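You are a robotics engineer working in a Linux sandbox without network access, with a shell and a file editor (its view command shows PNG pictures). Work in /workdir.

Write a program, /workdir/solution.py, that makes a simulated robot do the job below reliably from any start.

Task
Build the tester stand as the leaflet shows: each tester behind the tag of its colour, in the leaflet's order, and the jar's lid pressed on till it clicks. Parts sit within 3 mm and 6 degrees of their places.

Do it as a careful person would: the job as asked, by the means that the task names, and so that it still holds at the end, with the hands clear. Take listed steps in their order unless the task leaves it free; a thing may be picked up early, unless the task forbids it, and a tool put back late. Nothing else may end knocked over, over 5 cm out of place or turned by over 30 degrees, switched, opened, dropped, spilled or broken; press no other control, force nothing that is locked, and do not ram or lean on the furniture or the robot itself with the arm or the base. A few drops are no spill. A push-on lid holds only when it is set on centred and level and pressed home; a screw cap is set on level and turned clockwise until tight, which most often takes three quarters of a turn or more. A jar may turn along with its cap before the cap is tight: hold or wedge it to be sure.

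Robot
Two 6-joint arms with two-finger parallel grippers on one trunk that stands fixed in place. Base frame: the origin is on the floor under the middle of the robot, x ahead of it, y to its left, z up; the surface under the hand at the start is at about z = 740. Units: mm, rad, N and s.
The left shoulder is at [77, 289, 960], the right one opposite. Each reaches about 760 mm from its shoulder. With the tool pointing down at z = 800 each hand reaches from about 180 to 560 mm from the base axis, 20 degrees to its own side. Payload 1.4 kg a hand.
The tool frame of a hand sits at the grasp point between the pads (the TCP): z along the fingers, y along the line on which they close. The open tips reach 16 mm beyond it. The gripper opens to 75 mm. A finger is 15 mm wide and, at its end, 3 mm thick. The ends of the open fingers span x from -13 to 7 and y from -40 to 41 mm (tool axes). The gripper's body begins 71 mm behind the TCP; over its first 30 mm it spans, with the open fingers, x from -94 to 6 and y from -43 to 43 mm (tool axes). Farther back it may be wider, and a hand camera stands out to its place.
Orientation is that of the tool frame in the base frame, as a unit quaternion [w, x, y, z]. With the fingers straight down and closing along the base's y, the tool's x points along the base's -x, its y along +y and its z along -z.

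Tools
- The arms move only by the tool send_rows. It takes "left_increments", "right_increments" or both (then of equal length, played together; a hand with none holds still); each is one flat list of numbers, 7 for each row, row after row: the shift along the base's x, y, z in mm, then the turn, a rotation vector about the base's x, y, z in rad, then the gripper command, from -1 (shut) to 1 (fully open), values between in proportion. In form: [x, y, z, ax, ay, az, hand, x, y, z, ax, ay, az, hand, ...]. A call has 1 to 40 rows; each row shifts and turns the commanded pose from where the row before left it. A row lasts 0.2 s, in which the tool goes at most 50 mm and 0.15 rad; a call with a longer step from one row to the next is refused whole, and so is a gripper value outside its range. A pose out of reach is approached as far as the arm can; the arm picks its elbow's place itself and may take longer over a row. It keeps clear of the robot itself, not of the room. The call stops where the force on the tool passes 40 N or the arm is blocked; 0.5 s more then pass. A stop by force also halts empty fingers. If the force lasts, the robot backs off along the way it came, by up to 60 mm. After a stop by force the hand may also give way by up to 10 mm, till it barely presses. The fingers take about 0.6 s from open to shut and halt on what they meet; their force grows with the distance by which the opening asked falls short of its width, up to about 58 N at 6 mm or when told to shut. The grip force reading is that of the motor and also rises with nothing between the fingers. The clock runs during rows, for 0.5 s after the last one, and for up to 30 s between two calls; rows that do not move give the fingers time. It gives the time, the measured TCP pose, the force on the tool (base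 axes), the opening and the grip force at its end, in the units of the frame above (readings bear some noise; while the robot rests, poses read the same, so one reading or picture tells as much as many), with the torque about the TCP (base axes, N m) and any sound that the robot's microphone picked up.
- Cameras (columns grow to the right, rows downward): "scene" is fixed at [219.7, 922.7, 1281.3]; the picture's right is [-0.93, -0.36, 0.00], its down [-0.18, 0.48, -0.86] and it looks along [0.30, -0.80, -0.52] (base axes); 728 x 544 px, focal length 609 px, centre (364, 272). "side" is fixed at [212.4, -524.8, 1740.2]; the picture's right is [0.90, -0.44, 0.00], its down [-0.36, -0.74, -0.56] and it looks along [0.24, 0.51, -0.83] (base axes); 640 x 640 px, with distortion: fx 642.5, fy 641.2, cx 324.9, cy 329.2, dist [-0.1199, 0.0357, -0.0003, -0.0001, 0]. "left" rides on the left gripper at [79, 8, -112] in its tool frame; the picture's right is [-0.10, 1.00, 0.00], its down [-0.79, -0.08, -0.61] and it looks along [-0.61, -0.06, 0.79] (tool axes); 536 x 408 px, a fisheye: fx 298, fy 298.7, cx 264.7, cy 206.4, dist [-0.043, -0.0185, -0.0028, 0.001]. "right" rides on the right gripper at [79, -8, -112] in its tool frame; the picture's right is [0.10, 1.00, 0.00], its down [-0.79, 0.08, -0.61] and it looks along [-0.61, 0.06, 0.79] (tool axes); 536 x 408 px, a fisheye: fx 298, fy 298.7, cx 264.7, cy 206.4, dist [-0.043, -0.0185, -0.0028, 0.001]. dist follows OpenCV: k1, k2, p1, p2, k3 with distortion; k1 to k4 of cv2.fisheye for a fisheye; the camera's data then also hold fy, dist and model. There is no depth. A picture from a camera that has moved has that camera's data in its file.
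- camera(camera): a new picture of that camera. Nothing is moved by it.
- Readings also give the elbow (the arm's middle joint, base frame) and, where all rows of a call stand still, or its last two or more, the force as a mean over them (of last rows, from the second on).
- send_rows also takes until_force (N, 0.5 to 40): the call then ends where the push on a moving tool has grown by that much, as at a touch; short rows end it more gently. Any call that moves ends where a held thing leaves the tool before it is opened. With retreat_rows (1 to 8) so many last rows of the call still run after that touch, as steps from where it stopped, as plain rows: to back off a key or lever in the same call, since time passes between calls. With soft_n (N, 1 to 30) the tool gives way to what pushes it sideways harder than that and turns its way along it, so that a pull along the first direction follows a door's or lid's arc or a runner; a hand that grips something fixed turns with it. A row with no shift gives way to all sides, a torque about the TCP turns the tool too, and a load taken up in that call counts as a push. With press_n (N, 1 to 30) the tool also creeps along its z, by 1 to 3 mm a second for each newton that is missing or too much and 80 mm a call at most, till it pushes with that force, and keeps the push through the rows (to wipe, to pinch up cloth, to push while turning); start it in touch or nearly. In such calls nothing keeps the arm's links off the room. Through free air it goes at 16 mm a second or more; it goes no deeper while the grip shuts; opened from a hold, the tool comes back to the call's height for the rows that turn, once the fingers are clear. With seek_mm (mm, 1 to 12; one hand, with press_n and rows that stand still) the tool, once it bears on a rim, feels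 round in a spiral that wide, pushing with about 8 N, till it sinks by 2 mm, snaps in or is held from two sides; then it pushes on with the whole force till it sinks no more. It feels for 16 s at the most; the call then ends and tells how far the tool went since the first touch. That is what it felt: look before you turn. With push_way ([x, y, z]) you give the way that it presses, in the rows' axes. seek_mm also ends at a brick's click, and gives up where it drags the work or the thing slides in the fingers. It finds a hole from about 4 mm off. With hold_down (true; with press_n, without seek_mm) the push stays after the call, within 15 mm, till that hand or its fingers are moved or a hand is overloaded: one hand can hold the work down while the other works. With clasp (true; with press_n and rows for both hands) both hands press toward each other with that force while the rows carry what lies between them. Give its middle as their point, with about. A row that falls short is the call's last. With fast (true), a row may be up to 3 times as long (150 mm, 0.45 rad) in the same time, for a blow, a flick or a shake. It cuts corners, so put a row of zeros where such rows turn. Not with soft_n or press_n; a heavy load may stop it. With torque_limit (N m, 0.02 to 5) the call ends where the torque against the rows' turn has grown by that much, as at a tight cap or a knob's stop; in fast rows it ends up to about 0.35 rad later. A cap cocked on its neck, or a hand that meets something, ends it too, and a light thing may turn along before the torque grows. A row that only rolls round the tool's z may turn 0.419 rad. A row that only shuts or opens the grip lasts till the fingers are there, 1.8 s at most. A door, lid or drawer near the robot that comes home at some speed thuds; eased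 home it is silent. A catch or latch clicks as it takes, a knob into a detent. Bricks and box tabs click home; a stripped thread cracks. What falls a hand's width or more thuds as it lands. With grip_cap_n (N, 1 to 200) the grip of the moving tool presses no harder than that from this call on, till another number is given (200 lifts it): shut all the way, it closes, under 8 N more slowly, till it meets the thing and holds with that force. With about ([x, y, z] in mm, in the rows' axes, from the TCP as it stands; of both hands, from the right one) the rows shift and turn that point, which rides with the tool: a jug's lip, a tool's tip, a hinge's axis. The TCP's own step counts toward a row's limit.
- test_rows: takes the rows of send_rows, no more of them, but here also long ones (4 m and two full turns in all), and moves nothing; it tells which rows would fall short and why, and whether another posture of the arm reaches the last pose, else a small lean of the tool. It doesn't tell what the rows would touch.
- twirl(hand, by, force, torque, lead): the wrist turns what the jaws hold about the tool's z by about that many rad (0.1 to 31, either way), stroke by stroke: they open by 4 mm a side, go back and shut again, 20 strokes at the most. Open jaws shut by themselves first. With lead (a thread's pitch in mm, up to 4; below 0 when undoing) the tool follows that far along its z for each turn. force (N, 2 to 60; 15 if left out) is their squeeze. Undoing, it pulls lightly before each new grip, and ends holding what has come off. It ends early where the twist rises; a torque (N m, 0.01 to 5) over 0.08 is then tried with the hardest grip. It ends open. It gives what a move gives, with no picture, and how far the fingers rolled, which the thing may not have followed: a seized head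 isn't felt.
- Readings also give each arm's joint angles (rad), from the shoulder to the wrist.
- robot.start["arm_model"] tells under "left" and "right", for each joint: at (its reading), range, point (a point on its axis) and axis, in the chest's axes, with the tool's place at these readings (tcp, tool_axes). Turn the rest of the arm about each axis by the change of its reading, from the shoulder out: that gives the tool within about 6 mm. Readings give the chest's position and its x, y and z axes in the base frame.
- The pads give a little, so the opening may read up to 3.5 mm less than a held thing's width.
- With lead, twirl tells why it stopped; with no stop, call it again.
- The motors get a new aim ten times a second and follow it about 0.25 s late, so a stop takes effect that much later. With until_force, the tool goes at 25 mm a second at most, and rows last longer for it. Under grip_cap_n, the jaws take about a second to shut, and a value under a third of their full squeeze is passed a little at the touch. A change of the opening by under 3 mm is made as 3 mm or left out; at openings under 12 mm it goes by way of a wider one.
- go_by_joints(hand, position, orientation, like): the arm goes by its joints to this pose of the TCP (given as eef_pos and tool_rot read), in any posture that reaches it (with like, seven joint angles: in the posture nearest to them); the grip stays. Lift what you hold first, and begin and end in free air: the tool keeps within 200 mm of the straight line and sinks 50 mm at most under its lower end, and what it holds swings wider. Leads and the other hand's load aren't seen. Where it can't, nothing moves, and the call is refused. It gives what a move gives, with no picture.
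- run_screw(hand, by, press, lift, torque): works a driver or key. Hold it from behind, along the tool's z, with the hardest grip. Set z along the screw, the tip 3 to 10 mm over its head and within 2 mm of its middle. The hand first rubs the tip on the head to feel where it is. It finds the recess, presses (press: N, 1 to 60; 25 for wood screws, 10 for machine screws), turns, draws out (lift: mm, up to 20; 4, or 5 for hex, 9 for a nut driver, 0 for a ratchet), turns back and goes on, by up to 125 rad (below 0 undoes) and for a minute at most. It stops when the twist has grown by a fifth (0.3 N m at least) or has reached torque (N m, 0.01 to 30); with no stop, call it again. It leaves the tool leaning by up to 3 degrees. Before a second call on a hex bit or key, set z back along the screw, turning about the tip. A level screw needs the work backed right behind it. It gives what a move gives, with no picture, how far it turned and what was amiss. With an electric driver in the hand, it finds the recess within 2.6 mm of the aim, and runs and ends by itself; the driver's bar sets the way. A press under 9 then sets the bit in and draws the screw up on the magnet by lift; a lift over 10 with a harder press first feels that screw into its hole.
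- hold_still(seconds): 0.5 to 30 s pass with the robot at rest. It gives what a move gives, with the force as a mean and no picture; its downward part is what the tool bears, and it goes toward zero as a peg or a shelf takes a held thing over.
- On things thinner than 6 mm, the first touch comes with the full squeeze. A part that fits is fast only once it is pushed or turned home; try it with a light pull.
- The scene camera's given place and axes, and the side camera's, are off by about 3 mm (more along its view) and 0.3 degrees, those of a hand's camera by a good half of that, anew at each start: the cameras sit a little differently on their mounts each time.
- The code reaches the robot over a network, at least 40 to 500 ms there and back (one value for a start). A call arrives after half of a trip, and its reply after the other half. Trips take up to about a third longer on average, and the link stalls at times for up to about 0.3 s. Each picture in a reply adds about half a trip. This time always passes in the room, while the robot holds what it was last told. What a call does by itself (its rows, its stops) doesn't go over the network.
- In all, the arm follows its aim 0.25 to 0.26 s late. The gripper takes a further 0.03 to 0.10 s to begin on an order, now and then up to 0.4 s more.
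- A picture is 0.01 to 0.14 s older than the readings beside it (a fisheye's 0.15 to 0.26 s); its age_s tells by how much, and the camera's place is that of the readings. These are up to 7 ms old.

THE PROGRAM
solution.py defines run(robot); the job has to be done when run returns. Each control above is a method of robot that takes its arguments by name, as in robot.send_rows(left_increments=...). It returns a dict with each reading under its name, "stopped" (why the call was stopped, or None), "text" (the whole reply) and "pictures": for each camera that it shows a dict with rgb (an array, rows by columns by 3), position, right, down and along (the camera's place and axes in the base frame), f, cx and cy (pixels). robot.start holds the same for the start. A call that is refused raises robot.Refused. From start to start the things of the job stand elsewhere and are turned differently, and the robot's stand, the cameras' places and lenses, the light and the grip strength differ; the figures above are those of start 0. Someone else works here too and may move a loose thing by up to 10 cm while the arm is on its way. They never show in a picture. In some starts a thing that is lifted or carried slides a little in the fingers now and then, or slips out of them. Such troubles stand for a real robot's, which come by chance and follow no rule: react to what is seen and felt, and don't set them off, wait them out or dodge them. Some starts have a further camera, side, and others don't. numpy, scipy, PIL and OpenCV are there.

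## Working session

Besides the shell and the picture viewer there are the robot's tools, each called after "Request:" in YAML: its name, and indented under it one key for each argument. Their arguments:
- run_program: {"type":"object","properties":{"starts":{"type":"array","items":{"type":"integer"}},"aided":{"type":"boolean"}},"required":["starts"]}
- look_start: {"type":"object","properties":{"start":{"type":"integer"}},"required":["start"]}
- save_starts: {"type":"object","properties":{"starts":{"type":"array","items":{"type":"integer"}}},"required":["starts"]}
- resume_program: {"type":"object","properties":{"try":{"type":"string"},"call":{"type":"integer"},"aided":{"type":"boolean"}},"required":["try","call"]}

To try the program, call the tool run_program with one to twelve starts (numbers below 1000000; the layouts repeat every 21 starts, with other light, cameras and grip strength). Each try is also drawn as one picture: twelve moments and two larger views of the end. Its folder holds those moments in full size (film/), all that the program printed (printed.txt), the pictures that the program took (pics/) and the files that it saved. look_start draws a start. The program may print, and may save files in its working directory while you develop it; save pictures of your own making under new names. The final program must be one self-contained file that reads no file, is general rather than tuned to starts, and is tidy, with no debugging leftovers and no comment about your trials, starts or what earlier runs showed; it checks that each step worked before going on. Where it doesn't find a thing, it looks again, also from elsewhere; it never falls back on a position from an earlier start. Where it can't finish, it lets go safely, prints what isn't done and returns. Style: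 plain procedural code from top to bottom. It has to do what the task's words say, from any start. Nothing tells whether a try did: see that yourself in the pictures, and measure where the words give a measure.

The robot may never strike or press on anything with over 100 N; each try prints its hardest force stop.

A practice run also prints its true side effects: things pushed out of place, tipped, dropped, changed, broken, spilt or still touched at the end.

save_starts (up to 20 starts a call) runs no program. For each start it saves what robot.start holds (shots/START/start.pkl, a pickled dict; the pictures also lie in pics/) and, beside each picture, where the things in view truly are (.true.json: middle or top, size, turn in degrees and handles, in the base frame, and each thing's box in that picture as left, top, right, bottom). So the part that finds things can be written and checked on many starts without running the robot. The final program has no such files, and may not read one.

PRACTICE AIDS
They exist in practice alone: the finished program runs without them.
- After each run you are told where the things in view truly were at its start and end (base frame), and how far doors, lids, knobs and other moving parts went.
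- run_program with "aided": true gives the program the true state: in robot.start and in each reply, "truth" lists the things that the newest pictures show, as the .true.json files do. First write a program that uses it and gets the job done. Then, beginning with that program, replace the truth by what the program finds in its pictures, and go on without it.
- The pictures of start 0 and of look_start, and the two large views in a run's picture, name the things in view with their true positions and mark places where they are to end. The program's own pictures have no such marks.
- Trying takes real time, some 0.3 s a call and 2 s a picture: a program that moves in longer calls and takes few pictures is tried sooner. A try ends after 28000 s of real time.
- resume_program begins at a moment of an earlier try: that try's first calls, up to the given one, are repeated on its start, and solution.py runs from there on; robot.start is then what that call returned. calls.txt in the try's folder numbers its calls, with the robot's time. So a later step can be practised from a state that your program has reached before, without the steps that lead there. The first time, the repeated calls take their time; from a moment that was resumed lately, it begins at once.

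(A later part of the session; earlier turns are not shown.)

```bash
cd /workdir && cat src/p1_geo.py src/p2_model.py
```

```text
"""Builds the tester stand.

Every thing has a 3D model whose edges are fitted to the pictures. One Kalman
filter holds the poses of the things, of the cameras and the errors of the
arms' joints. The arms are soft, so they are driven as springs: a command is
the wanted joint angle, plus the joint's lag, plus what a wanted push needs.

Units are mm, N and rad; angles written as plain numbers are degrees.
"""
import itertools
import re

import cv2
import numpy as np
from scipy.spatial import ConvexHull
from scipy.spatial.transform import Rotation

TABLE, LEAFLET = 740.0, 720.0
HANDS = ('left', 'right')
COLOURS = ('red', 'orange', 'yellow', 'green', 'blue', 'purple')
UP = np.array([0.0, 0.0, 1.0])
RNG = np.random.default_rng(0)


# ---------------------------------------------------------------- geometry

def norm(v):
    return np.linalg.norm(v, axis=-1)


def unit(v):
    return np.asarray(v, float) / (norm(v)[..., None] + 1e-12)


def rot(vector):
    return cv2.Rodrigues(np.array(vector, float))[0]


def rotvec(R):
    v = np.array([R[2, 1] - R[1, 2], R[0, 2] - R[2, 0], R[1, 0] - R[0, 1]]) / 2
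    sine, cosine = norm(v), (np.trace(R) - 1) / 2
    if cosine < -0.999:
        return cv2.Rodrigues(np.ascontiguousarray(R))[0].ravel()
    return v * np.arctan2(sine, cosine) / max(sine, 1e-12)


def pose(p=(0, 0, 0), R=np.eye(3)):
    T = np.eye(4)
    T[:3, :3], T[:3, 3] = R, p
    return T


def shift(x=0.0, y=0.0, z=0.0):
    return pose((x, y, z))


def turn(x=0.0, y=0.0, z=0.0):
    """A rotation vector in degrees, as a pose."""
    return pose(R=rot(np.radians([x, y, z])))


def inv(T):
    return pose(-T[:3, :3].T @ T[:3, 3], T[:3, :3].T)


def apply(T, points):
    return np.asarray(points, float) @ T[:3, :3].T + T[:3, 3]


def blend(A, B, f):
    step = rotvec(B[:3, :3] @ A[:3, :3].T)
    return pose(A[:3, 3] + f * (B[:3, 3] - A[:3, 3]), rot(f * step) @ A[:3, :3])


def apart(A, B):
    """Distance (mm) and angle (degrees) between two poses."""
    return norm(A[:3, 3] - B[:3, 3]), np.degrees(norm(rotvec(A[:3, :3].T @ B[:3, :3])))


def yaw_of(T):
    return np.degrees(np.arctan2(T[1, 0], T[0, 0]))


def wrap(degrees):
    return (degrees + 180) % 360 - 180


def pointing(heading, tilt):
    """A tool that points down, leans ahead by tilt and closes across its heading."""
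    return turn(z=heading) @ turn(y=180 - tilt)


def twist(W):
    """Maps a small shift and turn in the frame W to a twist about the world's origin."""
    A = np.zeros((6, 6))
    A[:3, :3] = A[3:, 3:] = W[:3, :3]
    A[:3, 3:] = np.cross(W[:3, 3], W[:3, :3].T).T
    return A


def camera_pose(pic):
    u, _, v = np.linalg.svd(np.stack([pic['right'], pic['down'], pic['along']], 1))
    return pose(pic['position'], u @ v)


def radial(pic, r):
    """The lens's distortion factor at an angle (fisheye) or at a tangent."""
    d = pic.get('dist')
    if d is None:
        return 1.0
    terms = d[:4] if pic.get('model') == 'fisheye' else (d[0], d[1], d[4])
    return np.polyval([*terms[::-1], 1], r * r)


def project(pic, P):
    """Pixels of points given in the camera's frame."""
    side = norm(P[..., :2]) + 1e-9
    if pic.get('model') == 'fisheye':
        r = np.arctan2(side, P[..., 2])
    else:
        r = np.minimum(side / np.maximum(P[..., 2], 1e-3), 1.3)
    uv = P[..., :2] * (r * radial(pic, r) / side)[..., None]
    return uv * [pic['f'], pic.get('fy', pic['f'])] + [pic['cx'] - 0.5, pic['cy'] - 0.5]


def sight_line(pic, pixels):
    uv = (pixels - [pic['cx'] - 0.5, pic['cy'] - 0.5]) / [pic['f'], pic.get('fy', pic['f'])]
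    r = seen = norm(uv) + 1e-9
    for _ in range(8):
        r = np.minimum(seen / radial(pic, r), 1.5)
    angle = r if pic.get('model') == 'fisheye' else np.arctan(r)
    return np.concatenate([uv * (np.sin(angle) / seen)[..., None], np.cos(angle)[..., None]], -1)


# -------------------------------------------------------------- kinematics

ROBOT = {}
ARM = {}
NODES = {}
JOINTS = [0, 1, 3, 4, 5, 6]
STRAIGHT_ELBOW, ARM_LENGTH = 0.24, 516.0


def chain(hand, q):
    """The tool's pose, and the joints' axes and points, at the joint angles q."""
    arm = ARM[hand]
    T, axes, points = NODES['mount ' + hand]['T'], [], []
    for axis, point, angle in zip(arm['axis'], arm['point'], q - arm['at']):
        axes.append(T[:3, :3] @ axis)
        points.append(T[:3, :3] @ point + T[:3, 3])
        R = rot(axis * angle)
        T = T @ pose(point - R @ point, R)
    return T @ arm['tool'], np.array(axes), np.array(points)


def jacobian(hand, q, about=None):
    T, axes, points = chain(hand, q)
    about = T[:3, 3] if about is None else about
    return T, np.vstack([np.cross(axes, about - points).T, axes.T])


def mount_error(hand):
    """Turns a pose as it is read into one of the arm where it truly stands."""
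    return NODES['mount ' + hand]['T'] @ inv(ARM[hand]['chest'])


def joint_limits(hand):
    """The usable range. The elbow stays bent, as the hand strays where the arm is nearly straight."""
    error, (x, y, _) = NODES[hand]['T'], mount_error(hand)[:3, 3]
    low, high = ARM[hand]['range'] + [np.maximum(error, 0), np.minimum(error, 0)]
    low[2] = STRAIGHT_ELBOW + 2 * np.arccos(1 - (6 + max(0, x + 0.3 * abs(y))) / ARM_LENGTH)
    return low, high


def solve(hand, goal, q=None, limits=None):
    """Joint angles for a tool pose, and by how much (mm) they miss it. Out of reach, the tool leans."""
    if q is None:
        q = np.array([-np.radians(bearing(hand, goal[:3, 3])), 0.9, 1.3, 0.5, 1.57, 0.0])
    scale, before = np.array([1, 1, 1, 60, 60, 60.0]), np.inf
    low, high = joint_limits(hand) if limits is None else limits
    for step in range(40):
        T, J = jacobian(hand, q)
        error = np.r_[goal[:3, 3] - T[:3, 3], rotvec(goal[:3, :3] @ T[:3, :3].T)] * scale
        miss, J = norm(error), J * scale[:, None]
        if miss < 0.005 or (step > 8 and miss > 0.97 * before):
            break
        move = J.T @ error
        for _ in range(2):
            J = J * ~((q <= low) & (move < 0) | (q >= high) & (move > 0))
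            move = J.T @ np.linalg.solve(J @ J.T + np.eye(6) * (0.3 + 2 * miss), error)
        q, before = np.clip(q + move / max(1, abs(move).max() / 0.5), low, high), miss
    return q, norm(error[:3]) + 3.5 * norm(error[3:])


def nearest(hand, goal):
    """The pose that the hand takes when it is sent to a goal."""
    return chain(hand, solve(hand, goal)[0])[0]


def bearing(hand, point):
    x, y = (point - ARM[hand]['base'])[:2]
    return np.degrees(np.arctan2(y, x))


def slack(hand, q):
    """How far (rad) the joints are from their limits."""
    low, high = joint_limits(hand)
    return min((q - low).min(), (high - q).min())


# ------------------------------------------------------------------ models
# A shape is a list of convex solids with points along their edges. A thing's
# frame lies in the middle of its foot, with its front towards -y.

PAINT = dict(
    table=(128, 160, 135), wall=(165, 178, 165), stone=(185, 165, 147), well=(142, 120, 105),
    slot=(70, 57, 48), wood=(132, 96, 56), hole=(54, 40, 20), white=(205, 220, 206),
    board=(42, 44, 44), tray=(83, 93, 91), rail=(106, 121, 117), gold=(165, 140, 35),
    brass=(150, 130, 30), dark=(55, 40, 15), lid=(50, 56, 53), glass=(135, 146, 143), beans=(45, 35, 27),
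    paper=(150, 165, 150), finger=(45, 50, 45), red=(181, 52, 58), orange=(215, 120, 42),
    yellow=(206, 194, 38), green=(46, 148, 66), blue=(48, 102, 200), purple=(118, 68, 175))
SIDE_LIGHT = dict(glass=0.9, finger=1.0, paper=1.0, white=0.75, board=0.82, wood=0.64, gold=0.68)
GLOSS = dict(board=2.5)


def hull(corners, paint, edges=True):
    corners = np.array(corners, float)
    body = ConvexHull(corners)
    planes = np.unique(body.equations.round(6) + 0.0, axis=0)
    corners = corners[body.vertices]
    on = abs(corners @ planes[:, :3].T + planes[:, 3]) < 1e-3
    pairs = [(corners[i], corners[j]) for i in range(len(corners)) for j in range(i)
             if edges and (on[i] & on[j]).sum() >= 2]
    return dict(planes=planes, corners=corners, paint=paint, edges=pairs)


def box(xs, ys, zs, paint, edges=True):
    return hull(list(itertools.product(xs, ys, zs)), paint, edges)


def cylinder(x, y, zs, r, paint, rims=None, outline=True):
    return dict(cylinder=(x, y, *zs, r), corners=[(x - r, y - r, zs[0]), (x + r, y + r, zs[1])],
                paint=paint, rims=zs if rims is None else rims, outline=outline)


def patch(xs, ys, z, paint):
    """A mark on a top face at the height z, or on the foot."""
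    solid = box(xs, ys, (z - 1, z + 0.02) if z else (-0.02, 1), paint)
    solid['edges'] = [(a, b) for a, b in solid['edges'] if abs(a[2] - z) + abs(b[2] - z) < 0.1]
    return solid


def disc(x, y, z, r, paint, floor=None):
    """The mouth of a round hole; floor is the depth and the paint of its bottom."""
    return dict(cylinder(x, y, (z - 1, z + 0.02), r, paint, [z], False), floor=floor)


def span(half, middle=0.0):
    return middle - half, middle + half


def skin(solid):
    """A few points on a solid, for telling whether it hits something."""
    if 'cylinder' in solid:
        x, y, low, high, r = solid['cylinder']
        return [(x + r * np.cos(a), y + r * np.sin(a), z)
                for a in np.radians(range(0, 360, 45)) for z in (low, (low + high) / 2, high)]
    return np.vstack([solid['corners']] + [np.linspace(a, b, 2 + int(norm(b - a) / 14))[1:-1]
                                           for a, b in solid['edges']])


def shape(solids):
    lines = []
    for solid in solids:
        for a, b in solid.get('edges', []):
            count = max(2, int(norm(b - a) / 2))
            f = (np.arange(count) + 0.5) / count
            lines.append((a + f[:, None] * (b - a), unit(b - a), 0))
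        if 'cylinder' in solid:
            x, y, low, high, r = solid['cylinder']
            angle = np.linspace(0, 2 * np.pi, int(r * 3), endpoint=False)
            ring = np.c_[np.cos(angle), np.sin(angle), 0 * angle]
            lines += [((x, y, z) + r * ring, np.cross(UP, ring), 0) for z in solid['rims']]
            if solid['outline']:
                axis = (x, y, 0) + np.arange(low + 1, high, 2)[:, None] * UP
                lines += [(axis, UP, -r), (axis, UP, r)]
    lines = lines or [(np.zeros((0, 3)), UP, 0)]
    corners = np.vstack([solid['corners'] for solid in solids])
    return dict(
        solids=solids, low=corners.min(0), high=corners.max(0),
        skin=np.vstack([skin(solid) for solid in solids]),
        points=np.vstack([p for p, _, _ in lines]),
        tangents=np.vstack([np.broadcast_to(t, p.shape) for p, t, _ in lines]),
        outline=np.concatenate([np.full(len(p), float(r)) for p, _, r in lines]),
        edge=np.concatenate([np.full(len(p), k) for k, (p, _, _) in enumerate(lines)]))


def plinth_solids():
    solids = [box(span(115), span(95), (0, 20), 'stone')]
    for side in (-1, 1):
        solids += [patch(span(4.25, 95 * side), span(60.25, 28), 20, 'slot'),
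                   disc(84 * side, -65, 20, 20.4, 'well')]
    return solids + [patch(span(16.3, 36 * (k % 3 - 1)), span(8.9, -54 - 21 * (k // 3)), 20, colour)
                     for k, colour in enumerate(COLOURS)]


def step_solids():
    solids = [box(span(108), span(24), (0, 16), 'wood')]
    solids += [patch(span(4.35, x), span(10.3), z, 'hole') for x in (-95, 95) for z in (0, 16)]
    for x in (-58, 0, 58):
        solids += [disc(x, 7, 16, 12.9, 'hole'), patch(span(18.4, x), span(1.8, -16), 16, 'hole')]
    return solids


def side_solids():
    blocks = [((-60, -10), (0, 42)), ((-10, 40), (0, 76)), ((40, 60), (0, 137)),
              ((40, 47.5), (137, 155)), ((52.5, 60), (137, 155))]
    solids = [box(span(4), ys, zs, 'white') for ys, zs in blocks]
    for y, z in ((-35, 42), (15, 76)):
        outline = ((10, 0), (10, 12.5), (8.5, 14))
        solids.append(hull([(x, y + sign * w, z + h) for x in span(4) for sign in (-1, 1)
                            for w, h in outline], 'white'))
    return solids


def tray_solids(x, front, back, rails):
    rim = [((-x, 3 - x), (front, back)), ((x - 3, x), (front, back)),
           (span(x - 3), (front, front + 3)), (span(x - 3), (back - 3, back))]
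    return ([box(span(x - 3), (front + 3, back - 3), (0, 6), 'tray', False)]
            + [box(xs, ys, (0, 9), 'tray') for xs, ys in rim]
            + [box(xs, ys, (6, top), 'rail') for xs, ys, top in rails])


FINGER = np.array([(-50, 4.4, 23.3, -67.5), (-12, 0.3, 7.5, -27), (15, 0, 2.6, -5.8)])


def finger_solids(side):
    """FINGER lists levels: the tool's z, inner face, outer face and back edge."""
    rings = [[(x, side * y, z) for x in (6.5, back) for y in (inner, outer)]
             for z, inner, outer, back in FINGER]
    return [hull(rings[0] + rings[1], 'finger'), hull(rings[1] + rings[2], 'finger'),
            box((-94, 7), (side * 3.3, side * 24), (-70, -50), 'finger', False)]


SHAPES = {name: shape(solids) for name, solids in {
    'plinth': plinth_solids(),
    'step': step_solids(),
    'side': side_solids(),
    'board': [box(span(111), span(2), (10, 60), 'board')]
             + [box(xs, span(2), (0, 10), 'board') for xs in ((-111, -99.4), span(90.6), (99.4, 111))],
    'cup': [cylinder(0, 0, (0, 49), 18.7, 'brass', [0]), cylinder(0, 0, (49, 50), 19.6, 'brass', [50], False),
            disc(0, 0, 50, 17.4, 'dark'),
            cylinder(0, 0, (50, 80), 11, 'paper', [], False)],
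    'jar': [cylinder(0, 0, (2, 32), 20, 'glass', [2]), cylinder(0, 0, (32, 42), 18.3, 'glass', [42]),
            disc(0, 0, 42, 16.3, 'glass', (12, 'beans'))],
    'lid': [cylinder(0, 0, (0, 13.2), 20.8, 'lid')],
    'left tray': tray_solids(129.5, -172, 107.3, [(span(120), span(9.3), 27.4)]
                             + [((-123, 13), span(11, y), 19.6) for y in (45, 88)]),
    'right tray': tray_solids(128.3, -183, 94, [(span(105), span(18.2, y), 18) for y in (0, 60.5)]
                              + [(span(105), span(8, y), 16) for y in (-114, -154)]),
    **{'tag ' + c: [box(span(17.8), span(1.4), (0.15, 29.85), c)] for c in COLOURS},
    **{'tester ' + c: [cylinder(0, 0, (0, 47), 12, 'glass', [], False), cylinder(0, 0, (17, 41.5), 12.4, c, []),
                       cylinder(0, 0, (50, 72), 8.6, 'gold')] for c in COLOURS},
    'finger +': finger_solids(1),
    'finger -': finger_solids(-1),
    'palm': [box((-90, 8), span(44), (-88, -62), 'finger', False),
             cylinder(-45, 0, (-280, -88), 36, 'finger', [], False)],
}.items()}


def crossing(solid, eye, rays):
    """Where rays enter and leave a solid, and the normal at the entry."""
    if 'planes' in solid:
        normals = solid['planes'][:, :3]
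        rate = rays @ normals.T
        t = -(normals @ eye + solid['planes'][:, 3]) / np.where(abs(rate) < 1e-9, 1e-9, rate)
        entries = np.where(rate <= -1e-9, t, -np.inf)
        return entries.max(1), np.where(rate > -1e-9, t, np.inf).min(1), normals[entries.argmax(1)]
    x, y, low, high, r = solid['cylinder']
    flat, p = rays * [1, 1, 0], (eye - (x, y, 0)) * [1, 1, 0]
    a, b = (flat ** 2).sum(1) + 1e-12, flat @ p
    square = b * b - a * (p @ p - r * r)
    root = np.sqrt(np.maximum(square, 0))
    rise = np.where(abs(rays[:, 2]) < 1e-9, 1e-9, rays[:, 2])
    ends = np.sort([(low - eye[2]) / rise, (high - eye[2]) / rise], 0)
    wall = (-b - root) / a
    normal = np.where((wall > ends[0])[:, None], (p + wall[:, None] * flat) / r,
                      -np.sign(rise)[:, None] * UP)
    leave = np.where(square > 0, np.minimum((root - b) / a, ends[1]), -np.inf)
    return np.maximum(wall, ends[0]), leave, normal


def cast(items, eye, rays):
    """Depth, colour and item number along rays; items are (shape, pose) pairs."""
    depth = np.minimum((TABLE - eye[2]) / np.minimum(rays[:, 2], -1e-3), 5000)
    spot = eye + depth[:, None] * rays
    tabletop = (spot[:, 0] > 130) & (spot[:, 0] < 950) & (abs(spot[:, 1] - 80) < 650)
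    colour = np.where(tabletop[:, None], PAINT['table'], PAINT['wall']).astype(float)
    item = np.full(len(rays), -1)
    for k, (form, W) in enumerate(items):
        origin, local = (eye - W[:3, 3]) @ W[:3, :3], rays @ W[:3, :3]
        rate = 1 / np.where(abs(local) < 1e-9, 1e-9, local)
        a, b = (form['low'] - origin) * rate, (form['high'] - origin) * rate
        enter, leave = np.minimum(a, b).max(1), np.maximum(a, b).min(1)
        near = np.nonzero((enter < leave) & (leave > 0) & (enter < depth))[0]
        for solid in form['solids'] if len(near) else []:
            enter, leave, normal = crossing(solid, origin, local[near])
            met = (enter < leave) & (enter > 0) & (enter < depth[near])
            dim = SIDE_LIGHT.get(solid['paint'], 0.56)
            light = dim + (1 - dim) * np.maximum(normal[met] @ W[2, :3], -0.3)
            light += GLOSS.get(solid['paint'], 0) * (1 + (normal[met] * local[near[met]]).sum(1)) ** 5
            depth[near[met]], item[near[met]] = enter[met], k
            colour[near[met]] = light[:, None] * PAINT[solid['paint']]
            if solid.get('floor'):
                (x, y, _, top, r), (deep, paint), down = solid['cylinder'], solid['floor'], local[near[met]]
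                spot = origin + down * (top - deep - origin[2]) / down[:, 2:]
                colour[near[met][norm(spot[:, :2] - (x, y)) < r]] = PAINT[paint]
    return depth, colour, item


def distance(solid, points):
    """About how far points lie outside a solid."""
    if 'planes' in solid:
        beyond = points @ solid['planes'][:, :3].T + solid['planes'][:, 3]
    else:
        x, y, low, high, r = solid['cylinder']
        beyond = np.c_[norm(points[:, :2] - (x, y)) - r, low - points[:, 2], points[:, 2] - high]
    return norm(np.maximum(beyond, 0)) + np.minimum(beyond.max(1), 0)
```

```bash
cd /workdir && cat src/p6_plan.py
```

```text
# ------------------------------------------------------- places and grasps

SLOT_FLOOR, WELL_FLOOR, TAG_FLOOR, TESTER_FLOOR = 8.0, 11.0, 7.0, 4.0


def build_order():
    """The leaflet's steps: the part, the hand, what it goes into and its place there."""
    jobs = [('side 1', 'left', 'plinth', shift(95, 28, SLOT_FLOOR)),
            ('side 2', 'left', 'plinth', shift(-95, 28, SLOT_FLOOR)),
            ('step 1', 'left', 'plinth', shift(0, -7, SLOT_FLOOR + 42)),
            ('step 2', 'left', 'plinth', shift(0, 43, SLOT_FLOOR + 76)),
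            ('board', 'left', 'plinth', shift(0, 78, SLOT_FLOOR + 127))]
    for kind, y, z in (('tag', -16.2, TAG_FLOOR), ('tester', 7, TESTER_FLOOR)):
        jobs += [(f'{kind} {colour}', 'right', f'step {2 - k // 3}', shift(58 * (k % 3 - 1), y, z))
                 for k, colour in enumerate(COLOURS)]
    return jobs + [('cup', 'left', 'plinth', shift(-84, -65, WELL_FLOOR)),
                   ('jar', 'right', 'plinth', shift(84, -65, WELL_FLOOR)),
                   ('lid', 'right', 'jar', shift(z=36))]


BASES = {name: base for name, _, base, _ in build_order()}
PLACES = {name: place for name, _, _, place in build_order()}
FRAME = ('side 1', 'side 2', 'step 1', 'step 2', 'board')
WIDTH = dict(side=20, step=48, board=4, tag=36, tester=18, cup=40, jar=40, lid=42)
PICK_ROOM, PLACE_ROOM = 15, 9


# How each kind of part enters its seat: the corner that leads, the tilt about
# x and y that puts it lowest, how far from the rim it is aimed, the depth.
ENTRY = dict(
    side=((4, 60), (-3, 6), (-3, -3.5), 20 - SLOT_FLOOR),
    step=((95, 0), (0, 3), (0, -1), 14),
    board=((0, -2), (8, 0), (0, 3.5), 28),
    tag=((18, 1.5), (-12, 5), (-3.5, -3.5), 16 - TAG_FLOOR),
    tester=((0, -12.4), (10, 0), (0, 4.5), 16 - TESTER_FLOOR),
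    cup=((20, 0), (0, 6), (-5, 0), 20 - WELL_FLOOR),
    jar=((0, 20), (-6, 0), (0, -5), 20 - WELL_FLOOR),
    lid=((0, 20), (-6, 0), (0, 4), 6))


def frame_lean():
    """By how much (rad) the sides lean along the plinth."""
    return np.mean([rotvec(NODES[name]['T'][:3, :3])[1] for name in FRAME[:2]])


def sway(name):
    """How far (mm) a part of the frame moves along the plinth as the sides lean by one rad."""
    return PLACES[name][2, 3] - SLOT_FLOOR if name in FRAME else 0.0


def frame_play(name):
    return 0.08 * sway(name)


def seat_of(name):
    """Where a part goes, with the things that carry it as they stand."""
    return where(BASES[name]) @ shift(x=sway(name) and sway(name) * frame_lean()) @ PLACES[name]


def entry_pose(name, height, tilted=1.0, inside=1.0):
    """The part on its way in, with its leading corner at a height over the seat's floor."""
    corner, tilt, inset, _ = ENTRY[kind_of(name)]
    return (seat_of(name) @ shift(*np.add(corner, np.multiply(inset, inside)), height)
            @ turn(*np.multiply(tilt, tilted)) @ shift(*np.negative(corner)))


def ideal_seat(name):
    return where(name) if name == 'plinth' else ideal_seat(BASES[name]) @ PLACES[name]


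def grasps(kind):
    """Tool poses in a part's frame, each with a cost."""
    if kind == 'side':
        return [(shift(0, 50, z) @ pointing(heading, tilt), abs(z - 108) / 10 + abs(tilt - 30) / 10)
                for heading in (0, 180) for z in (108, 122, 136) for tilt in range(20, 71, 10)]
    if kind == 'step':
        return [(turn(z=heading) @ shift(x, 0, 19) @ pointing(0, tilt), abs(x) / 10 + abs(tilt - 15) / 10)
                for heading in (0, 180) for x in (-20, 0) for tilt in (-10, 0, 15, 25, 35)]
    if kind == 'board':
        return [(turn(z=heading) @ shift(x, 0, 48) @ pointing(0, tilt), abs(x) / 15 + abs(tilt - 10) / 10)
                for heading in (0, 180) for x in (0, 20, 40, 60) for tilt in (0, 4, 8, 13, 20)]
    if kind == 'tag':
        return [(shift(z=28) @ pointing(heading, tilt), abs(tilt - 20) / 10)
                for heading in (90, -90) for tilt in (0, 10, 20, 30, 40, 50)]
    height, best = dict(tester=(71, 25), cup=(48, 20), jar=(31, 15), lid=(18.5, 0))[kind]
    return [(shift(x=-2 - tilt / 10 if kind == 'lid' else -3, z=min(height, 76 - tilt / 6)) @ pointing(0, tilt),
             abs(tilt - best) / 10) for tilt in range(0, 61, 10)]


# Where a part that lies flat is pinched: across and up in its face, the way
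# across which the fingers close (0 is up) and the width. HALF is half its thickness.
PINCHES = dict(
    side=[(50, 100, 90, 20), (50, 125, 90, 20), (-35, 28, 0, 56)],
    step=[(x, 8, 0, 16) for x in (-45, 45)], board=[(x, 30, 0, 60) for x in (-60, 0, 60)],
    tag=[(0, 21, 90, 36), (0, 9, 90, 36), (-8, 15, 0, 30), (8, 15, 0, 30)],
    tester=[(0, 61, 90, 18), (0, 36, 90, 25), (0, 20, 90, 25)], cup=[(0, 38, 90, 38)], jar=[(0, 24, 90, 40)])
HALF = dict(side=4, step=24, board=2, tag=1.4, tester=12.4, cup=19, jar=20)
# Where a plate is held by its faces: across and up, and how the fingers are turned from pointing to its foot.
EDGES = dict(
    side=[(-46, 20, -90), (-46, 14, -135), (-20, 14, 180), (20, 14, 180), (46, 14, 135), (46, 30, 90), (46, 60, 90)],
    step=[(u, v, angle + tilt) for u in (-70, -45, 45, 70)
          for v, angle in ((19, 0), (-3, 180)) for tilt in (-25, 0, 25)],
    board=[(side * u, v, side * angle) for side in (-1, 1)
           for u, v, angle in ((98, 35, 90), (96, 48, 45), (96, 20, 135), (50, 12, 180), (0, 12, 180), (70, 48, 0))],
    tag=[(side * u, v, side * angle) for side in (-1, 1)
         for u, v, angle in ((0, -5, 180), (8, -3, 135), (20, -3, 135), (22, 6, 90), (22, 24, 90), (8, 35, 0))])


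def floor_grasps(name):
    """Grasps, with their widths, on a part that lies flat. The tips end just over the floor."""
    kind, found = kind_of(name), []
    for (u, v, way, width), face, flip, tilt in itertools.product(
            PINCHES.get(kind, []), (90, -90), (0, 180), (-35, -20, 0, 20, 35, 45)):
        back = 15.5 + (6 * abs(np.sin(np.radians(tilt))) + 2.5 - HALF[kind]) / np.cos(np.radians(tilt))
        T = breadth(name) @ shift(u, 0, v) @ turn(x=face) @ pointing(way + flip, tilt)
        found.append((T @ shift(z=-max(back, 2)), width))
    return [(T, width) for T, width in found if kind not in ROUND or T[2, 3] < 32 or can_stand(name, T)]


def can_stand(name, grasp):
    """Whether a part can be set on its foot from a grasp."""
    return kind_of(name) not in PLATES and gap(hand_balls('left', shift(z=TABLE) @ grasp, 50), []) > -2


def face_grasps(name):
    return [(breadth(name) @ shift(u, 0, v) @ turn(y=angle) @ pointing(flip, 0), 2 * HALF[kind_of(name)])
            for u, v, angle in EDGES.get(kind_of(name), []) for flip in (0, 180)]


def backed_off(T, mm):
    """A tool pose drawn back, half along the fingers and half upward, but not across them."""
    return T @ shift(*mm * unit((UP - T[:3, 2]) @ T[:3, :3] * (1, 0, 1)))


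def merit(hand, T, opening, items):
    """How comfortably the hand reaches a pose: below zero, it does not."""
    heading = np.degrees(np.arctan2(-T[0, 1], T[1, 1]))
    off = abs(wrap(heading - bearing(hand, T[:3, 3])))
    if off > 125 or T[2, 2] > 0.3:
        return -100.0
    q, miss = solve(hand, T)
    if miss > 22:
        return -30 - miss
    (back, back_miss), (lifted, lift_miss) = solve(hand, backed_off(T, 30), q), solve(hand, shift(z=25) @ T, q)
    free = min(slack(hand, posture) for posture in (q, back, lifted))
    balls = np.vstack([arm_balls(hand, posture, opening, False) for posture in (q, back)])
    tips = (balls[:, :3] - T[:3, 3]) @ T[:3, 2] > -5
    room = min(gap(balls[~tips], items, 14) - 3, 3 * gap(balls[tips], items, 4))
    strain = 0.7 * miss + 0.1 * (back_miss + lift_miss) + 8 * max(0, 0.9 - back[2], 0.9 - q[2]) + off / 100
    return min(room, 60 * free, 10) + 2 * min(room, 0) - strain


def best_turn(hand, name, poses, grasp, opening):
    """The merit of holding a part at some poses with a grasp, and the turn that a round one gets for it."""
    kind, items, best = kind_of(name), obstacles(name), (-1000.0, 0.0)
    ahead = bearing(hand, poses[0][:3, 3]) - yaw_of(poses[0] @ grasp @ turn(y=180))
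    for spin in ahead + np.arange(-120, 121, 12) if kind in ROUND and poses[0][2, 2] > 0.7 else [0.0]:
        worst = 100.0
        for W in poses:
            if worst > best[0]:
                worst = min(worst, merit(hand, W @ turn(z=spin) @ grasp, opening, items))
        best = max(best, (worst, spin))
    return best


def picking(hand, name, W, grasp, width):
    return best_turn(hand, name, [W], grasp, width + PICK_ROOM)


def approach(hand, name, grasp, width):
    """The merit of a grasp on a part where it is, the spin for it, and how the tool is best set off from it.

    In a tight spot the tool keeps to one side, and a loose part comes to it as the fingers close.
    """
    options = []
    for side in (0, 1, -1):
        aside = shift(0, 4 * side, -2.5 * abs(side)) @ turn(x=6 * side)
        ease, spin = picking(hand, name, where(name), grasp @ aside, width)
        options.append((ease - 4 * abs(side), spin, aside))
        if NODES[name]['socket'] or not -70 < options[0][0] < -2:
            break
    return max(options, key=lambda option: option[0])


def placing(hand, name, grasp):
    poses = [seat_of(name), entry_pose(name, min(12, ENTRY[kind_of(name)][3]))]
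    return best_turn(hand, name, poses, grasp, WIDTH[kind_of(name)] + PLACE_ROOM)


def onward_grasps(hand, name):
    """The grasps that suit a part's place, best first."""
    options = [(placing(hand, name, grasp)[0] - cost, grasp) for grasp, cost in grasps(kind_of(name))]
    return [(grasp, WIDTH[kind_of(name)]) for _, grasp in sorted(options, key=lambda option: -option[0])[:3]]


def choose_grasp(hand, name, daring):
    """The merit and the way of the best grasp for both picking and placing a part; daring shuffles the choice."""
    options = []
    for grasp, cost in grasps(kind_of(name)):
        at_pick, spin, aside = approach(hand, name, grasp, WIDTH[kind_of(name)])
        at_place = placing(hand, name, grasp)[0] if at_pick > -30 else -50
        score = min(at_pick, at_place) + 0.2 * max(at_pick, at_place) - cost + daring * RNG.normal()
        options.append((score, min(at_pick, at_place), hand, turn(z=spin) @ grasp, aside, WIDTH[kind_of(name)]))
    return max(options, key=lambda option: option[0])[1:]


def choose_rescue(name, daring):
    """The hand, grasp and width that are best for just lifting a part from where it lies."""
    kind, options = kind_of(name), []
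    holds = [(grasp, WIDTH[kind], cost) for grasp, cost in grasps(kind)]
    if where(name)[2, 2] < 0.9:
        holds += [(grasp, width, 0) for grasp, width in floor_grasps(name) + face_grasps(name)]
    for hand, (grasp, width, cost) in itertools.product(HANDS, holds):
        ease, spin, aside = approach(hand, name, grasp, width)
        handy = 3 * can_stand(name, grasp) - 3 * (where(name) @ grasp)[2, 2]
        options.append((ease - cost + handy + daring * RNG.normal(), ease, hand, turn(z=spin) @ grasp, aside, width))
    _, ease, *choice = max(options, key=lambda option: option[0])
    log('rescue', round(ease, 1))
    if ease < -30:
        NODES[name]['lost'] = True
        raise Trouble(f'the {name} lies out of reach')
    return choice


def room_map(name, height):
    """A map of how far (mm) the table is clear, up to its edge, of all that is higher than a height."""
    free = np.zeros((640, 500), np.uint8)
    free[10:-10, 60:358] = relief(name)[10:-10, 60:358] < height + 1.5
    return 2 * (cv2.distanceTransform(free, cv2.DIST_L2, 5) - cv2.distanceTransform(1 - free, cv2.DIST_L2, 5))


def free_places(hand, name):
    """Poses on the table or a tray that are clear of all else, the handiest for a hand first."""
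    field, heights = room_map(name, TABLE + TRAY_FLOOR), relief(name)
    yaws, places = (0,) if kind_of(name) in ROUND else range(-180, 180, 15), []
    for angle, r, yaw in itertools.product(range(-75, 76, 5), range(240, 481, 20), yaws):
        W = shift(*ARM[hand]['base'][:2]) @ turn(z=angle) @ shift(x=r) @ turn(z=yaw)
        points = apply(W, NODES[name]['shape']['skin'])
        room = min(map_values(field, points).min(), points[:, 0].min() - 200, 45)
        if room > 12:
            W[2, 3] = map_values(heights, W[:2, 3])
            places.append((room - abs(r - 380) / 10 - norm(W[:2, 3] - where(name)[:2, 3]) / 30, W))
    return [W for _, W in sorted(places, key=lambda place: -place[0])]


def choose_place(holder, hand, name):
    """Where a held part can be stood so that a hand can take it on to its place."""
    onward, best = onward_grasps(hand, name), (-20.0, None)
    for W in free_places(hand, name)[:40 if kind_of(name) in ROUND else 600]:
        ease = picking(holder, name, W, inv(NODES[name]['T']), ARM[holder]['hold'])[0]
        if ease > best[0]:
            ease = min(ease, max(picking(hand, name, W, *hold)[0] for hold in onward))
            best = max(best, (ease, W), key=lambda option: option[0])
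        if best[0] > 4:
            break
    if best[1] is None:
        raise Trouble(f'there is no room to set the {name} down')
    return best[1]


def hands_apart(holds):
    """The room (mm) between the hands at their holds on a part."""
    return ball_gap(*(hand_balls(hand, grasp, width + PICK_ROOM) for hand, (grasp, width) in holds.items()))


def meeting_merit(name, W, holds):
    """How well both hands, the giver first, reach their holds on a part at a pose in the air."""
    items, clouds = obstacles(), []
    worst = gap(np.insert(apply(W, NODES[name]['shape']['skin']), 3, 1.0, axis=1), items) - 35
    for hand, (grasp, width) in holds.items():
        T, opening = W @ grasp, width + PICK_ROOM
        worst = min(worst, merit(hand, T, opening, items + [(NODES[name]['shape'], W)] * len(clouds)))
        if worst < -10:
            return worst
        clouds.append([arm_balls(hand, solve(hand, backed_off(T, mm))[0], opening, False) for mm in (0, 20, 55)])
        worst = min(worst, gap(clouds[-1][0], items) - 30)
    return min(worst, *(2 * ball_gap(a, b) - 8 for a, b in itertools.product(*clouds)))


def meeting(name, giver, given, taken):
    """The merit of the best pose in the air for passing a part from one hold to another, and that pose."""
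    holds, handy = {giver: given, other(giver): taken}, 0
    if hands_apart(holds) < 4:
        return -100.0, None
    turns = Rotation.random(3000, random_state=RNG).as_matrix()
    for hand, (grasp, _) in holds.items():
        inward = -1 if hand == 'left' else 1
        handy += turns @ grasp[:3, 2] @ (0.4, 0.6 * inward, -0.7) + turns @ grasp[:3, 1] @ (-0.2 * inward, 0.25, 0)
    poses = [pose(RNG.uniform((310, -120, 900), (430, 160, 1060)), R) @ shift(*-taken[0][:3, 3])
             for R in turns[np.argsort(-handy)[:30]]]
    return max(((meeting_merit(name, W, holds), W) for W in poses), key=lambda option: option[0])


def next_hand_over(hand, name):
    """The pose and the hold for passing a part on, so that in the end a hand has a grasp for its place."""
    giver, onward, options = holder_of(name), onward_grasps(hand, name), []
    holds = face_grasps(name) if giver == hand else onward
    if kind_of(name) in ROUND:
        holds = [(turn(z=spin) @ grasp, width) for spin in (0, 90, 180, 270) for grasp, width in onward]
    for hold in holds:
        ease, W = meeting(name, giver, (inv(NODES[name]['T']), ARM[giver]['hold']), hold)
        if giver == hand and ease > -6 and not can_stand(name, hold[0]):
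            ease = min(ease, meeting(name, other(hand), hold, onward[0])[0] - 2)
        options.append((ease, W, hold))
    ease, W, hold = max(options, key=lambda option: option[0])
    log('meeting', [round(option[0]) for option in options])
    if ease < -6:
        raise Trouble(f'the hands cannot pass the {name} between them')
    return W, *hold
```

```bash
cd /workdir && cat src/p7_hand.py
```

```text
# ---------------------------------------------------------------- handling

def view_merit(hand, T, points, busy, slant):
    """How well a hand at T sees points past the balls of the busy arm; slant is the cost of a flat view."""
    q, miss = solve(hand, T)
    if miss > 1 or slack(hand, q) < 0.1:
        return -10.0
    balls, C = arm_balls(hand, q), T @ NODES['camera ' + hand]['T']
    room = min(gap(balls, obstacles(), 40), ball_gap(balls, busy) - 25)
    rays, ranges, centres = unit(points - C[:3, 3]), norm(points - C[:3, 3]), busy[:, :3] - C[:3, 3]
    along = rays @ centres.T
    hidden = ((norm(centres) ** 2 - along ** 2 < busy[:, 3] ** 2) & (along < ranges[:, None] - 10)).any(1)
    fingers = [(SHAPES['finger +'], T @ shift(y=37)), (SHAPES['finger -'], T @ shift(y=-37)), (SHAPES['palm'], T)]
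    hidden |= cast(FURNITURE + on_table() + fingers, C[:3, 3], rays)[0] < ranges - 10
    hidden |= (abs(rays @ C[:3, 0]) > 0.68) | (abs(rays @ C[:3, 1]) > 0.58)
    return 1 - hidden.mean() - ranges.mean() / 700 - slant * (1 + rays[:, 2].mean()) + min(room - 35, 0) / 15


def watch(hand, points, busy_poses=(), stay=0.12, slant=0.0):
    """Puts a free hand where its camera sees points, clear of the other hand's poses.

    Stay is the worth of not moving; below zero, it asks for a view from another side.
    """
    worker, middle = other(hand), points.mean(0)
    sight = unit(middle - where('camera ' + hand)[:3, 3])
    stances = [solve(worker, T)[0] for T in busy_poses] or [joints(worker)]
    busy = np.vstack([arm_balls(worker, q, load=False) for q in stances])
    options = [(view_merit(hand, where(hand), points, busy, slant) + stay, None)]
    for off, tilt, far in itertools.product(range(-60, 61, 20), (0, 15, 30, 45), (220, 280, 350, 430)):
        T = pointing(bearing(hand, middle) + off, tilt)
        T[:3, 3] = middle - apply(T, NODES['camera ' + hand]['T'][:3, 3] + far * unit([-0.27, 0, 1]))
        change = min(0.5, norm(sight - T[:3, :3] @ unit([-0.27, 0, 1])))
        options.append((view_merit(hand, T, points, busy, slant) + change * (stay < 0), T))
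    for _, T in sorted(options, key=lambda option: -option[0])[:8]:
        spare, path = (0, []) if T is None else route(hand, T)
        log('watch', hand, round(_, 2), None if T is None else six(T), round(spare))
        if spare > -6:
            if path:
                drive(hand, path)
            break
    if ARM[hand]['opening'] < 70:
        set_fingers(hand, 75)


def grip(hand, name, grasp, opening, width, hover=18):
    """Closes the fingers gently on a thing; grasp is the tool's pose in the thing's frame."""
    travel(hand, backed_off(where(name) @ grasp, hover + 25))
    expect(hand, name)
    if abs(ARM[hand]['opening'] - opening) > 2:
        set_fingers(hand, opening)
    glide(hand, backed_off(where(name) @ grasp, hover))
    expect(hand, name)
    settle(hand, backed_off(where(name) @ grasp, hover))
    glide(hand, where(name) @ grasp, 6)
    if name != 'plinth':
        look(hand, name, SHIFTS[:2])
    if settle(hand, where(name) @ grasp, 3.5, 2):
        rows = [joints(hand)] * 4
        if kind_of(name) in PLATES and not holder_of(name) and width > 10 and where(name)[2, 2] < 0.5:
            drive(hand, rows, [spring(hand, rows[0], -force * UP) for force in (1, 2, 2.5, 2.5)])
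            send(hand, [ARM[hand]['aim']] * 2, [-1, -1], grip_cap_n=14)
        else:
            set_fingers(hand, 0, grip_cap_n=14)
    log('shut', six(inv(where(name) @ grasp) @ where(hand)), ARM[hand]['opening'])
    ARM[hand]['hold'] = ARM[hand]['opening']
    if not max(1.0, width - 4) < ARM[hand]['hold'] < width + 2:
        let_go(hand, opening)
        loosen(name, freedom(name, 4))
        raise Trouble(f'the fingers missed the {name}')


def squeeze(hand):
    set_fingers(hand, 0, grip_cap_n=200)


def let_go(hand, opening):
    set_fingers(hand, opening)
    glide(hand, backed_off(where(hand), 50), 8)


def squared(name, grasp):
    """Notes that the fingers have centred and squared a part."""
    A = twist(grasp)
    H, E = np.zeros((3, len(BELIEF['cov']))), NODES[name]['T'] @ grasp
    loosen(name, A @ spread(0.5, 1 + abs(E[1, 3]) / 2, 0.5, 3, 1, 2) @ A.T)
    H[:, NODES[name]['states']] = twist(inv(grasp))[[1, 3, 5]]
    constrain(H, -np.r_[E[1, 3], rotvec(E[:3, :3])[[0, 2]]], [0.4, 0.012, 0.03])


HOVER = dict(side=30, step=22, board=30, tag=22, tester=28, cup=35, jar=30, lid=18)


def pick(name, hand, grasp, aside, width):
    kind = kind_of(name)
    log('PICK', hand, name, grasp[:3, 3], np.degrees(np.arccos(-grasp[2, 2])).round(), width, aside[1,3])
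    askew = solve(hand, shift(z=10) @ where(name) @ grasp)[1] > 5
    grip(hand, name, grasp @ aside, width + PICK_ROOM, width, HOVER[kind])
    hang(name, hand)
    if not askew:
        squeeze(hand)
    glide(hand, shift(z=ENTRY[kind][3] + 14) @ where(hand), 5)
    if askew:
        squeeze(hand)
    squared(name, grasp)


def set_down(holder, hand, name):
    """Stands a held part on the table or a tray, where a hand can take it on."""
    W = choose_place(holder, hand, name)
    log('SET DOWN', holder, six(W))
    ROBOT['spin'] = picking(holder, name, W, inv(NODES[name]['T']), ARM[holder]['hold'])[1]
    travel(holder, tool_for(name, shift(z=35) @ W))
    look(holder, name, SHIFTS)
    glide(holder, tool_for(name, shift(z=5) @ W), 6)
    settle(holder, tool_for(name, shift(z=5) @ W), 2, 2)
    play(holder, name, [(5, W, -1.5 * UP, (0, 0, 0)), (2, W, -1.5 * UP, (0, 0, 0))])
    set_fingers(holder, 0)
    floor = next((tray for tray in STOCK if W[2, 3] > TABLE and over(tray, W[None, :2, 3])[0]), None)
    W = shift(*where(name)[:2, 3], W[2, 3]) @ turn(z=yaw_of(where(name)))
    put(name, floor, inv(where(floor)) @ W, on_surface(3, 2))
    let_go(holder, ARM[holder]['hold'] + PLACE_ROOM + 2)


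def hand_over(name, W, grasp, width):
    """Passes a part to the other hand, which takes it at the pose W with a grasp."""
    giver = holder_of(name)
    taker = other(giver)
    log('HAND OVER', giver, six(W), six(grasp))
    park(taker)
    travel(giver, W @ inv(NODES[name]['T']))
    look(giver, name, SHIFTS)
    grip(taker, name, grasp, width + PICK_ROOM, width)
    hang(name, taker)
    squeeze(taker)
    let_go(giver, ARM[giver]['hold'] + PICK_ROOM)
    squared(name, grasp)
    look(giver, name, SHIFTS)


def regrip(hand, name):
    """Changes the hold on a part for one that suits its place: by way of the table, or else of the other hand."""
    while not can_stand(name, inv(NODES[name]['T'])):
        hand_over(name, *next_hand_over(hand, name))
        if held(hand):
            return
    set_down(holder_of(name), hand, name)
    park(other(hand))
    pick(name, *choose_grasp(hand, name, 0)[1:])


def well_held(hand, name):
    """Whether a hand holds a part by a grasp that was meant for its place, and still reaches that place."""
    return held(hand) and not ROBOT['makeshift'] and placing(hand, name, inv(NODES[name]['T']))[0] > -20


def take(hand, name, daring):
    """Gets a part into a hand. One that lies awkwardly is lifted in whatever way works, and gripped anew."""
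    if not holder_of(name):
        ease, *way = choose_grasp(hand, name, daring)
        log('ease', round(ease, 1))
        ROBOT['makeshift'] = ease < (-30 if kind_of(name) in PLATES and where(name)[2, 2] > 0.9 else -8)
        if ROBOT['makeshift']:
            way = choose_rescue(name, daring)
            park(other(way[0]))
        pick(name, *way)
    if not well_held(hand, name):
        regrip(hand, name)
        ROBOT['makeshift'] = False
        park(other(hand))
        park(hand)


def unsteady_frame(degrees):
    """The sides have play in their slots, and the whole frame can lean with them."""
    mode = np.zeros(len(BELIEF['cov']))
    for name in FRAME:
        if NODES[name]['parent'] == 'plinth':
            mode[NODES[name]['states']] = sway(name), 0, 0, 0, kind_of(name) == 'side', 0
            loosen(name, spread(0.1, 0.05, 0.02, 0.02, 0.2 * (kind_of(name) == 'side'), 0.02))
    BELIEF['cov'] += np.outer(mode, mode) * np.radians(degrees) ** 2


def note_seated(name):
    """Puts a part in its seat, with the play that it has there."""
    wobble = dict(tag=2.0, tester=1.5, cup=1.0, jar=1.0).get(kind_of(name), 0.2)
    put(name, BASES[name], inv(where(BASES[name])) @ seat_of(name),
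        spread(0.4, 0.3, 0.1, wobble, 0.3 + wobble / 2, 0.3), True)


def tool_for(name, W):
    return W @ turn(z=ROBOT['spin']) @ inv(NODES[name]['T'])


def play(hand, name, keys):
    """Leads a held part through keys: rows, pose, force and the point it acts at (seat's axes)."""
    seat, poses, forces, points = seat_of(name), [], [], []
    last = (where(name) @ turn(z=-ROBOT['spin']), np.zeros(3), np.array(keys[0][3], float))
    for rows, W, force, point in keys:
        for f in np.arange(1, rows + 1) / rows:
            poses.append(blend(last[0], W, f))
            forces.append(seat[:3, :3] @ (last[1] + f * (force - last[1])))
            points.append(apply(poses[-1], last[2] + f * (point - last[2])))
        last = W, np.array(force, float), np.array(point, float)
    path = joint_path(hand, [tool_for(name, W) for W in poses])
    return drive(hand, path, [spring(hand, *row) for row in zip(path, forces, points)])


def seat_error(name):
    return inv(seat_of(name)) @ where(name) @ turn(z=-ROBOT['spin'])


def proud(name):
    """How far (mm) the highest part of a thing's foot is above its seat."""
    form = NODES[name]['shape']
    foot = form['skin'][form['skin'][:, 2] < form['low'][2] + 0.1]
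    return apply(seat_error(name), foot)[:, 2].max() - form['low'][2]


def circling(name, push):
    """Keys that work a part home: it is rocked, and drawn round in circles as wide as the frame's play."""
    form, keys = NODES[name]['shape'], []
    play_x, rock = frame_play(name) + 2 * (name in FRAME[2:]), np.minimum(3, 90 / form['high'][1::-1])
    for a in np.radians(np.arange(180, 720, 90)):
        W = seat_of(name) @ shift(x=play_x * np.cos(a)) @ turn(*rock * (np.sin(a), np.cos(a)))
        keys.append((3 + int(play_x / 4), W, (2.5 * np.cos(a), 2 * np.sin(a), -push), (0, 0, 0)))
    return keys


def watch_grip(camera, name):
    """Looks at a held part. If it has slid far, the way to its place has to be planned anew."""
    before, pic = NODES[name]['T'], look(camera, name, SHIFTS)
    log('inhand', six(inv(before) @ NODES[name]['T']))
    if apart(before, NODES[name]['T'])[1] > 7:
        raise Trouble(f'the {name} has slid in the fingers')
    return pic


def aim(hand, name):
    """Brings a held part just over its seat, by the pictures of both hands; returns whether it got there.

    A step comes in from the front, as there is no room behind it.
    """
    depth, standoff = ENTRY[kind_of(name)][3], 16 * (kind_of(name) == 'step')
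    above = tool_for(name, entry_pose(name, depth + 31) @ shift(y=-standoff))
    travel(hand, above if solve(hand, above)[1] < 1 else shift(z=-13) @ above)
    loosen(name, spread(0.5, 0.5, 0.5, 0.5, 0.5, 0.5))
    watch_grip(hand, name)
    if name in FRAME:
        watch_grip(other(hand), name)
    glide(hand, tool_for(name, entry_pose(name, depth + 6) @ shift(y=-0.4 * standoff)), 6)
    pics = [watch_grip(hand, name), look(other(hand), name)]
    if all('plinth' in pic['astray'] for pic in pics):
        NODES['plinth']['lost'] = True
        raise Trouble('the stand is not where it was')
    near = settle(hand, tool_for(name, entry_pose(name, depth + 5)), 0.8)
    log('aimed', six(inv(entry_pose(name, depth + 5)) @ where(name) @ turn(z=-ROBOT['spin'])))
    return near


def press_lid(hand):
    """Presses the lid on, harder each time, and returns whether it has clicked."""
    for force in (10, 18, 26, 33):
        if ROBOT['clicked']:
            break
        level = seat_of('lid') @ shift(z=seat_error('lid')[2, 3]), -force * UP, (0, 0, 0)
        play(hand, 'lid', [(6, *level), (4, *level)])
        log('press', force, six(seat_error('lid')), ROBOT['reply'][hand + '_contact_force'])
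    return ROBOT['clicked']


def feel_in(hand, name):
    """Sets the leading corner down, draws it against the rim, then rights the part and presses it."""
    corner, _, inset, depth = ENTRY[kind_of(name)]
    lead, bias = np.r_[corner, 0], -2.0 * np.r_[np.sign(inset), 0]
    home = seat_of(name), -3 * UP, (0, 0, 0)
    rim = depth - 10 * (name == 'board')
    keys = [(4, entry_pose(name, depth - 2), (0, 0, 0), lead), (2, entry_pose(name, rim - 2), -2.0 * UP, lead)]
    if kind_of(name) == 'tag':
        give = pose(where('plinth')[:3, 0] * frame_play(BASES[name]))
        keys += [(4, entry_pose(name, rim - 3, 1, (1, 0)), (0, 2, -2), lead),
                 (3, entry_pose(name, rim - 4, (0.4, 1), (1, 0)), (0, 1, -2), lead),
                 (6, give @ entry_pose(name, rim - 4, (0.3, 1), 0), (3.5, 0.5, -1.5), lead),
                 (5, give @ entry_pose(name, depth / 3, 0, 0), (2, 0, -2.5), 0.5 * lead)]
    else:
        keys += [(5, entry_pose(name, rim - 3, 1, 0), bias - 2.0 * UP, lead),
                 (6, entry_pose(name, depth / 3, 0, 0), 0.5 * bias - 2.5 * UP, 0.5 * lead)]
    play(hand, name, keys + [(3, *home)])
    log('pressed', six(seat_error(name)), proud(name).round(1))
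    if name == 'lid':
        return press_lid(hand)
    for push in (3, 6, 9):
        astray = kind_of(name) == 'tag' and abs(seat_error(name)[1, 3]) > 4
        if astray or proud(name) < (1 if push == 3 else 2.2) or (push > 3 and proud(name) > rim - 2):
            break
        play(hand, name, [(1, *home), *circling(name, push), (3, *home)])
        log('wiggled', six(seat_error(name)), proud(name).round(1))
    off = abs(seat_error(name)[:2, 3]) - (10 + frame_play(name), 6 if kind_of(name) in ('tag', 'board') else 14)
    return -5 < proud(name) < 3.5 and off.max() < 0


def insert(hand, name):
    depth, skin_points = ENTRY[kind_of(name)][3], NODES[name]['shape']['skin']
    ROBOT['spin'] = placing(hand, name, inv(NODES[name]['T']))[1]
    hover, ROBOT['clicked'] = entry_pose(name, depth + 6), False
    watch(other(hand), apply(hover, skin_points[skin_points[:, 2] < 20]),
          [tool_for(name, shift(z=z) @ hover) for z in (-depth, 40)])
    for _ in range(3):
        near = aim(hand, name)
        checkpoint(name + ' aim')
        if near and feel_in(hand, name):
            play(hand, name, [(4, ideal_seat(name) @ shift(z=seat_error(name)[2, 3]), -0.5 * UP, (0, 0, 0))])
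            return
        set_fingers(hand, 0)
        glide(hand, shift(z=max(10, depth + 10 - seat_error(name)[2, 3])) @ where(hand), 5)
        unsteady_frame(2)
    raise Trouble(f'the {name} does not go in')


def sits(hand, name):
    """Whether the pictures show a part in its seat. A doubt has to hold from a second place."""
    for again in (False, True):
        if again:
            watch(hand, apply(seat_of(name), NODES[name]['shape']['skin']), stay=-1, slant=0.5)
        note_seated(name)
        unsteady_frame(2)
        shares = look(other(hand), name)['share'][name], look(hand, name, SHIFTS)['share'][name]
        log('DONE', name, six(seat_error(name)), 'lean', np.degrees(frame_lean()).round(1), true_error(name))
        if max(shares) > 0.58 and norm(seat_error(name)[:2, 3]) < 3 and proud(name) < 2.8:
            return True
    NODES[name]['lost'] = max(shares) <= 0.58
    return False


def release(hand, name):
    set_fingers(hand, 0)
    log('relaxed', six(seat_error(name)))
    note_seated(name)
    let_go(hand, WIDTH[kind_of(name)] + PLACE_ROOM)
    if not sits(hand, name):
        raise Trouble(f'the {name} does not sit in its place')
```

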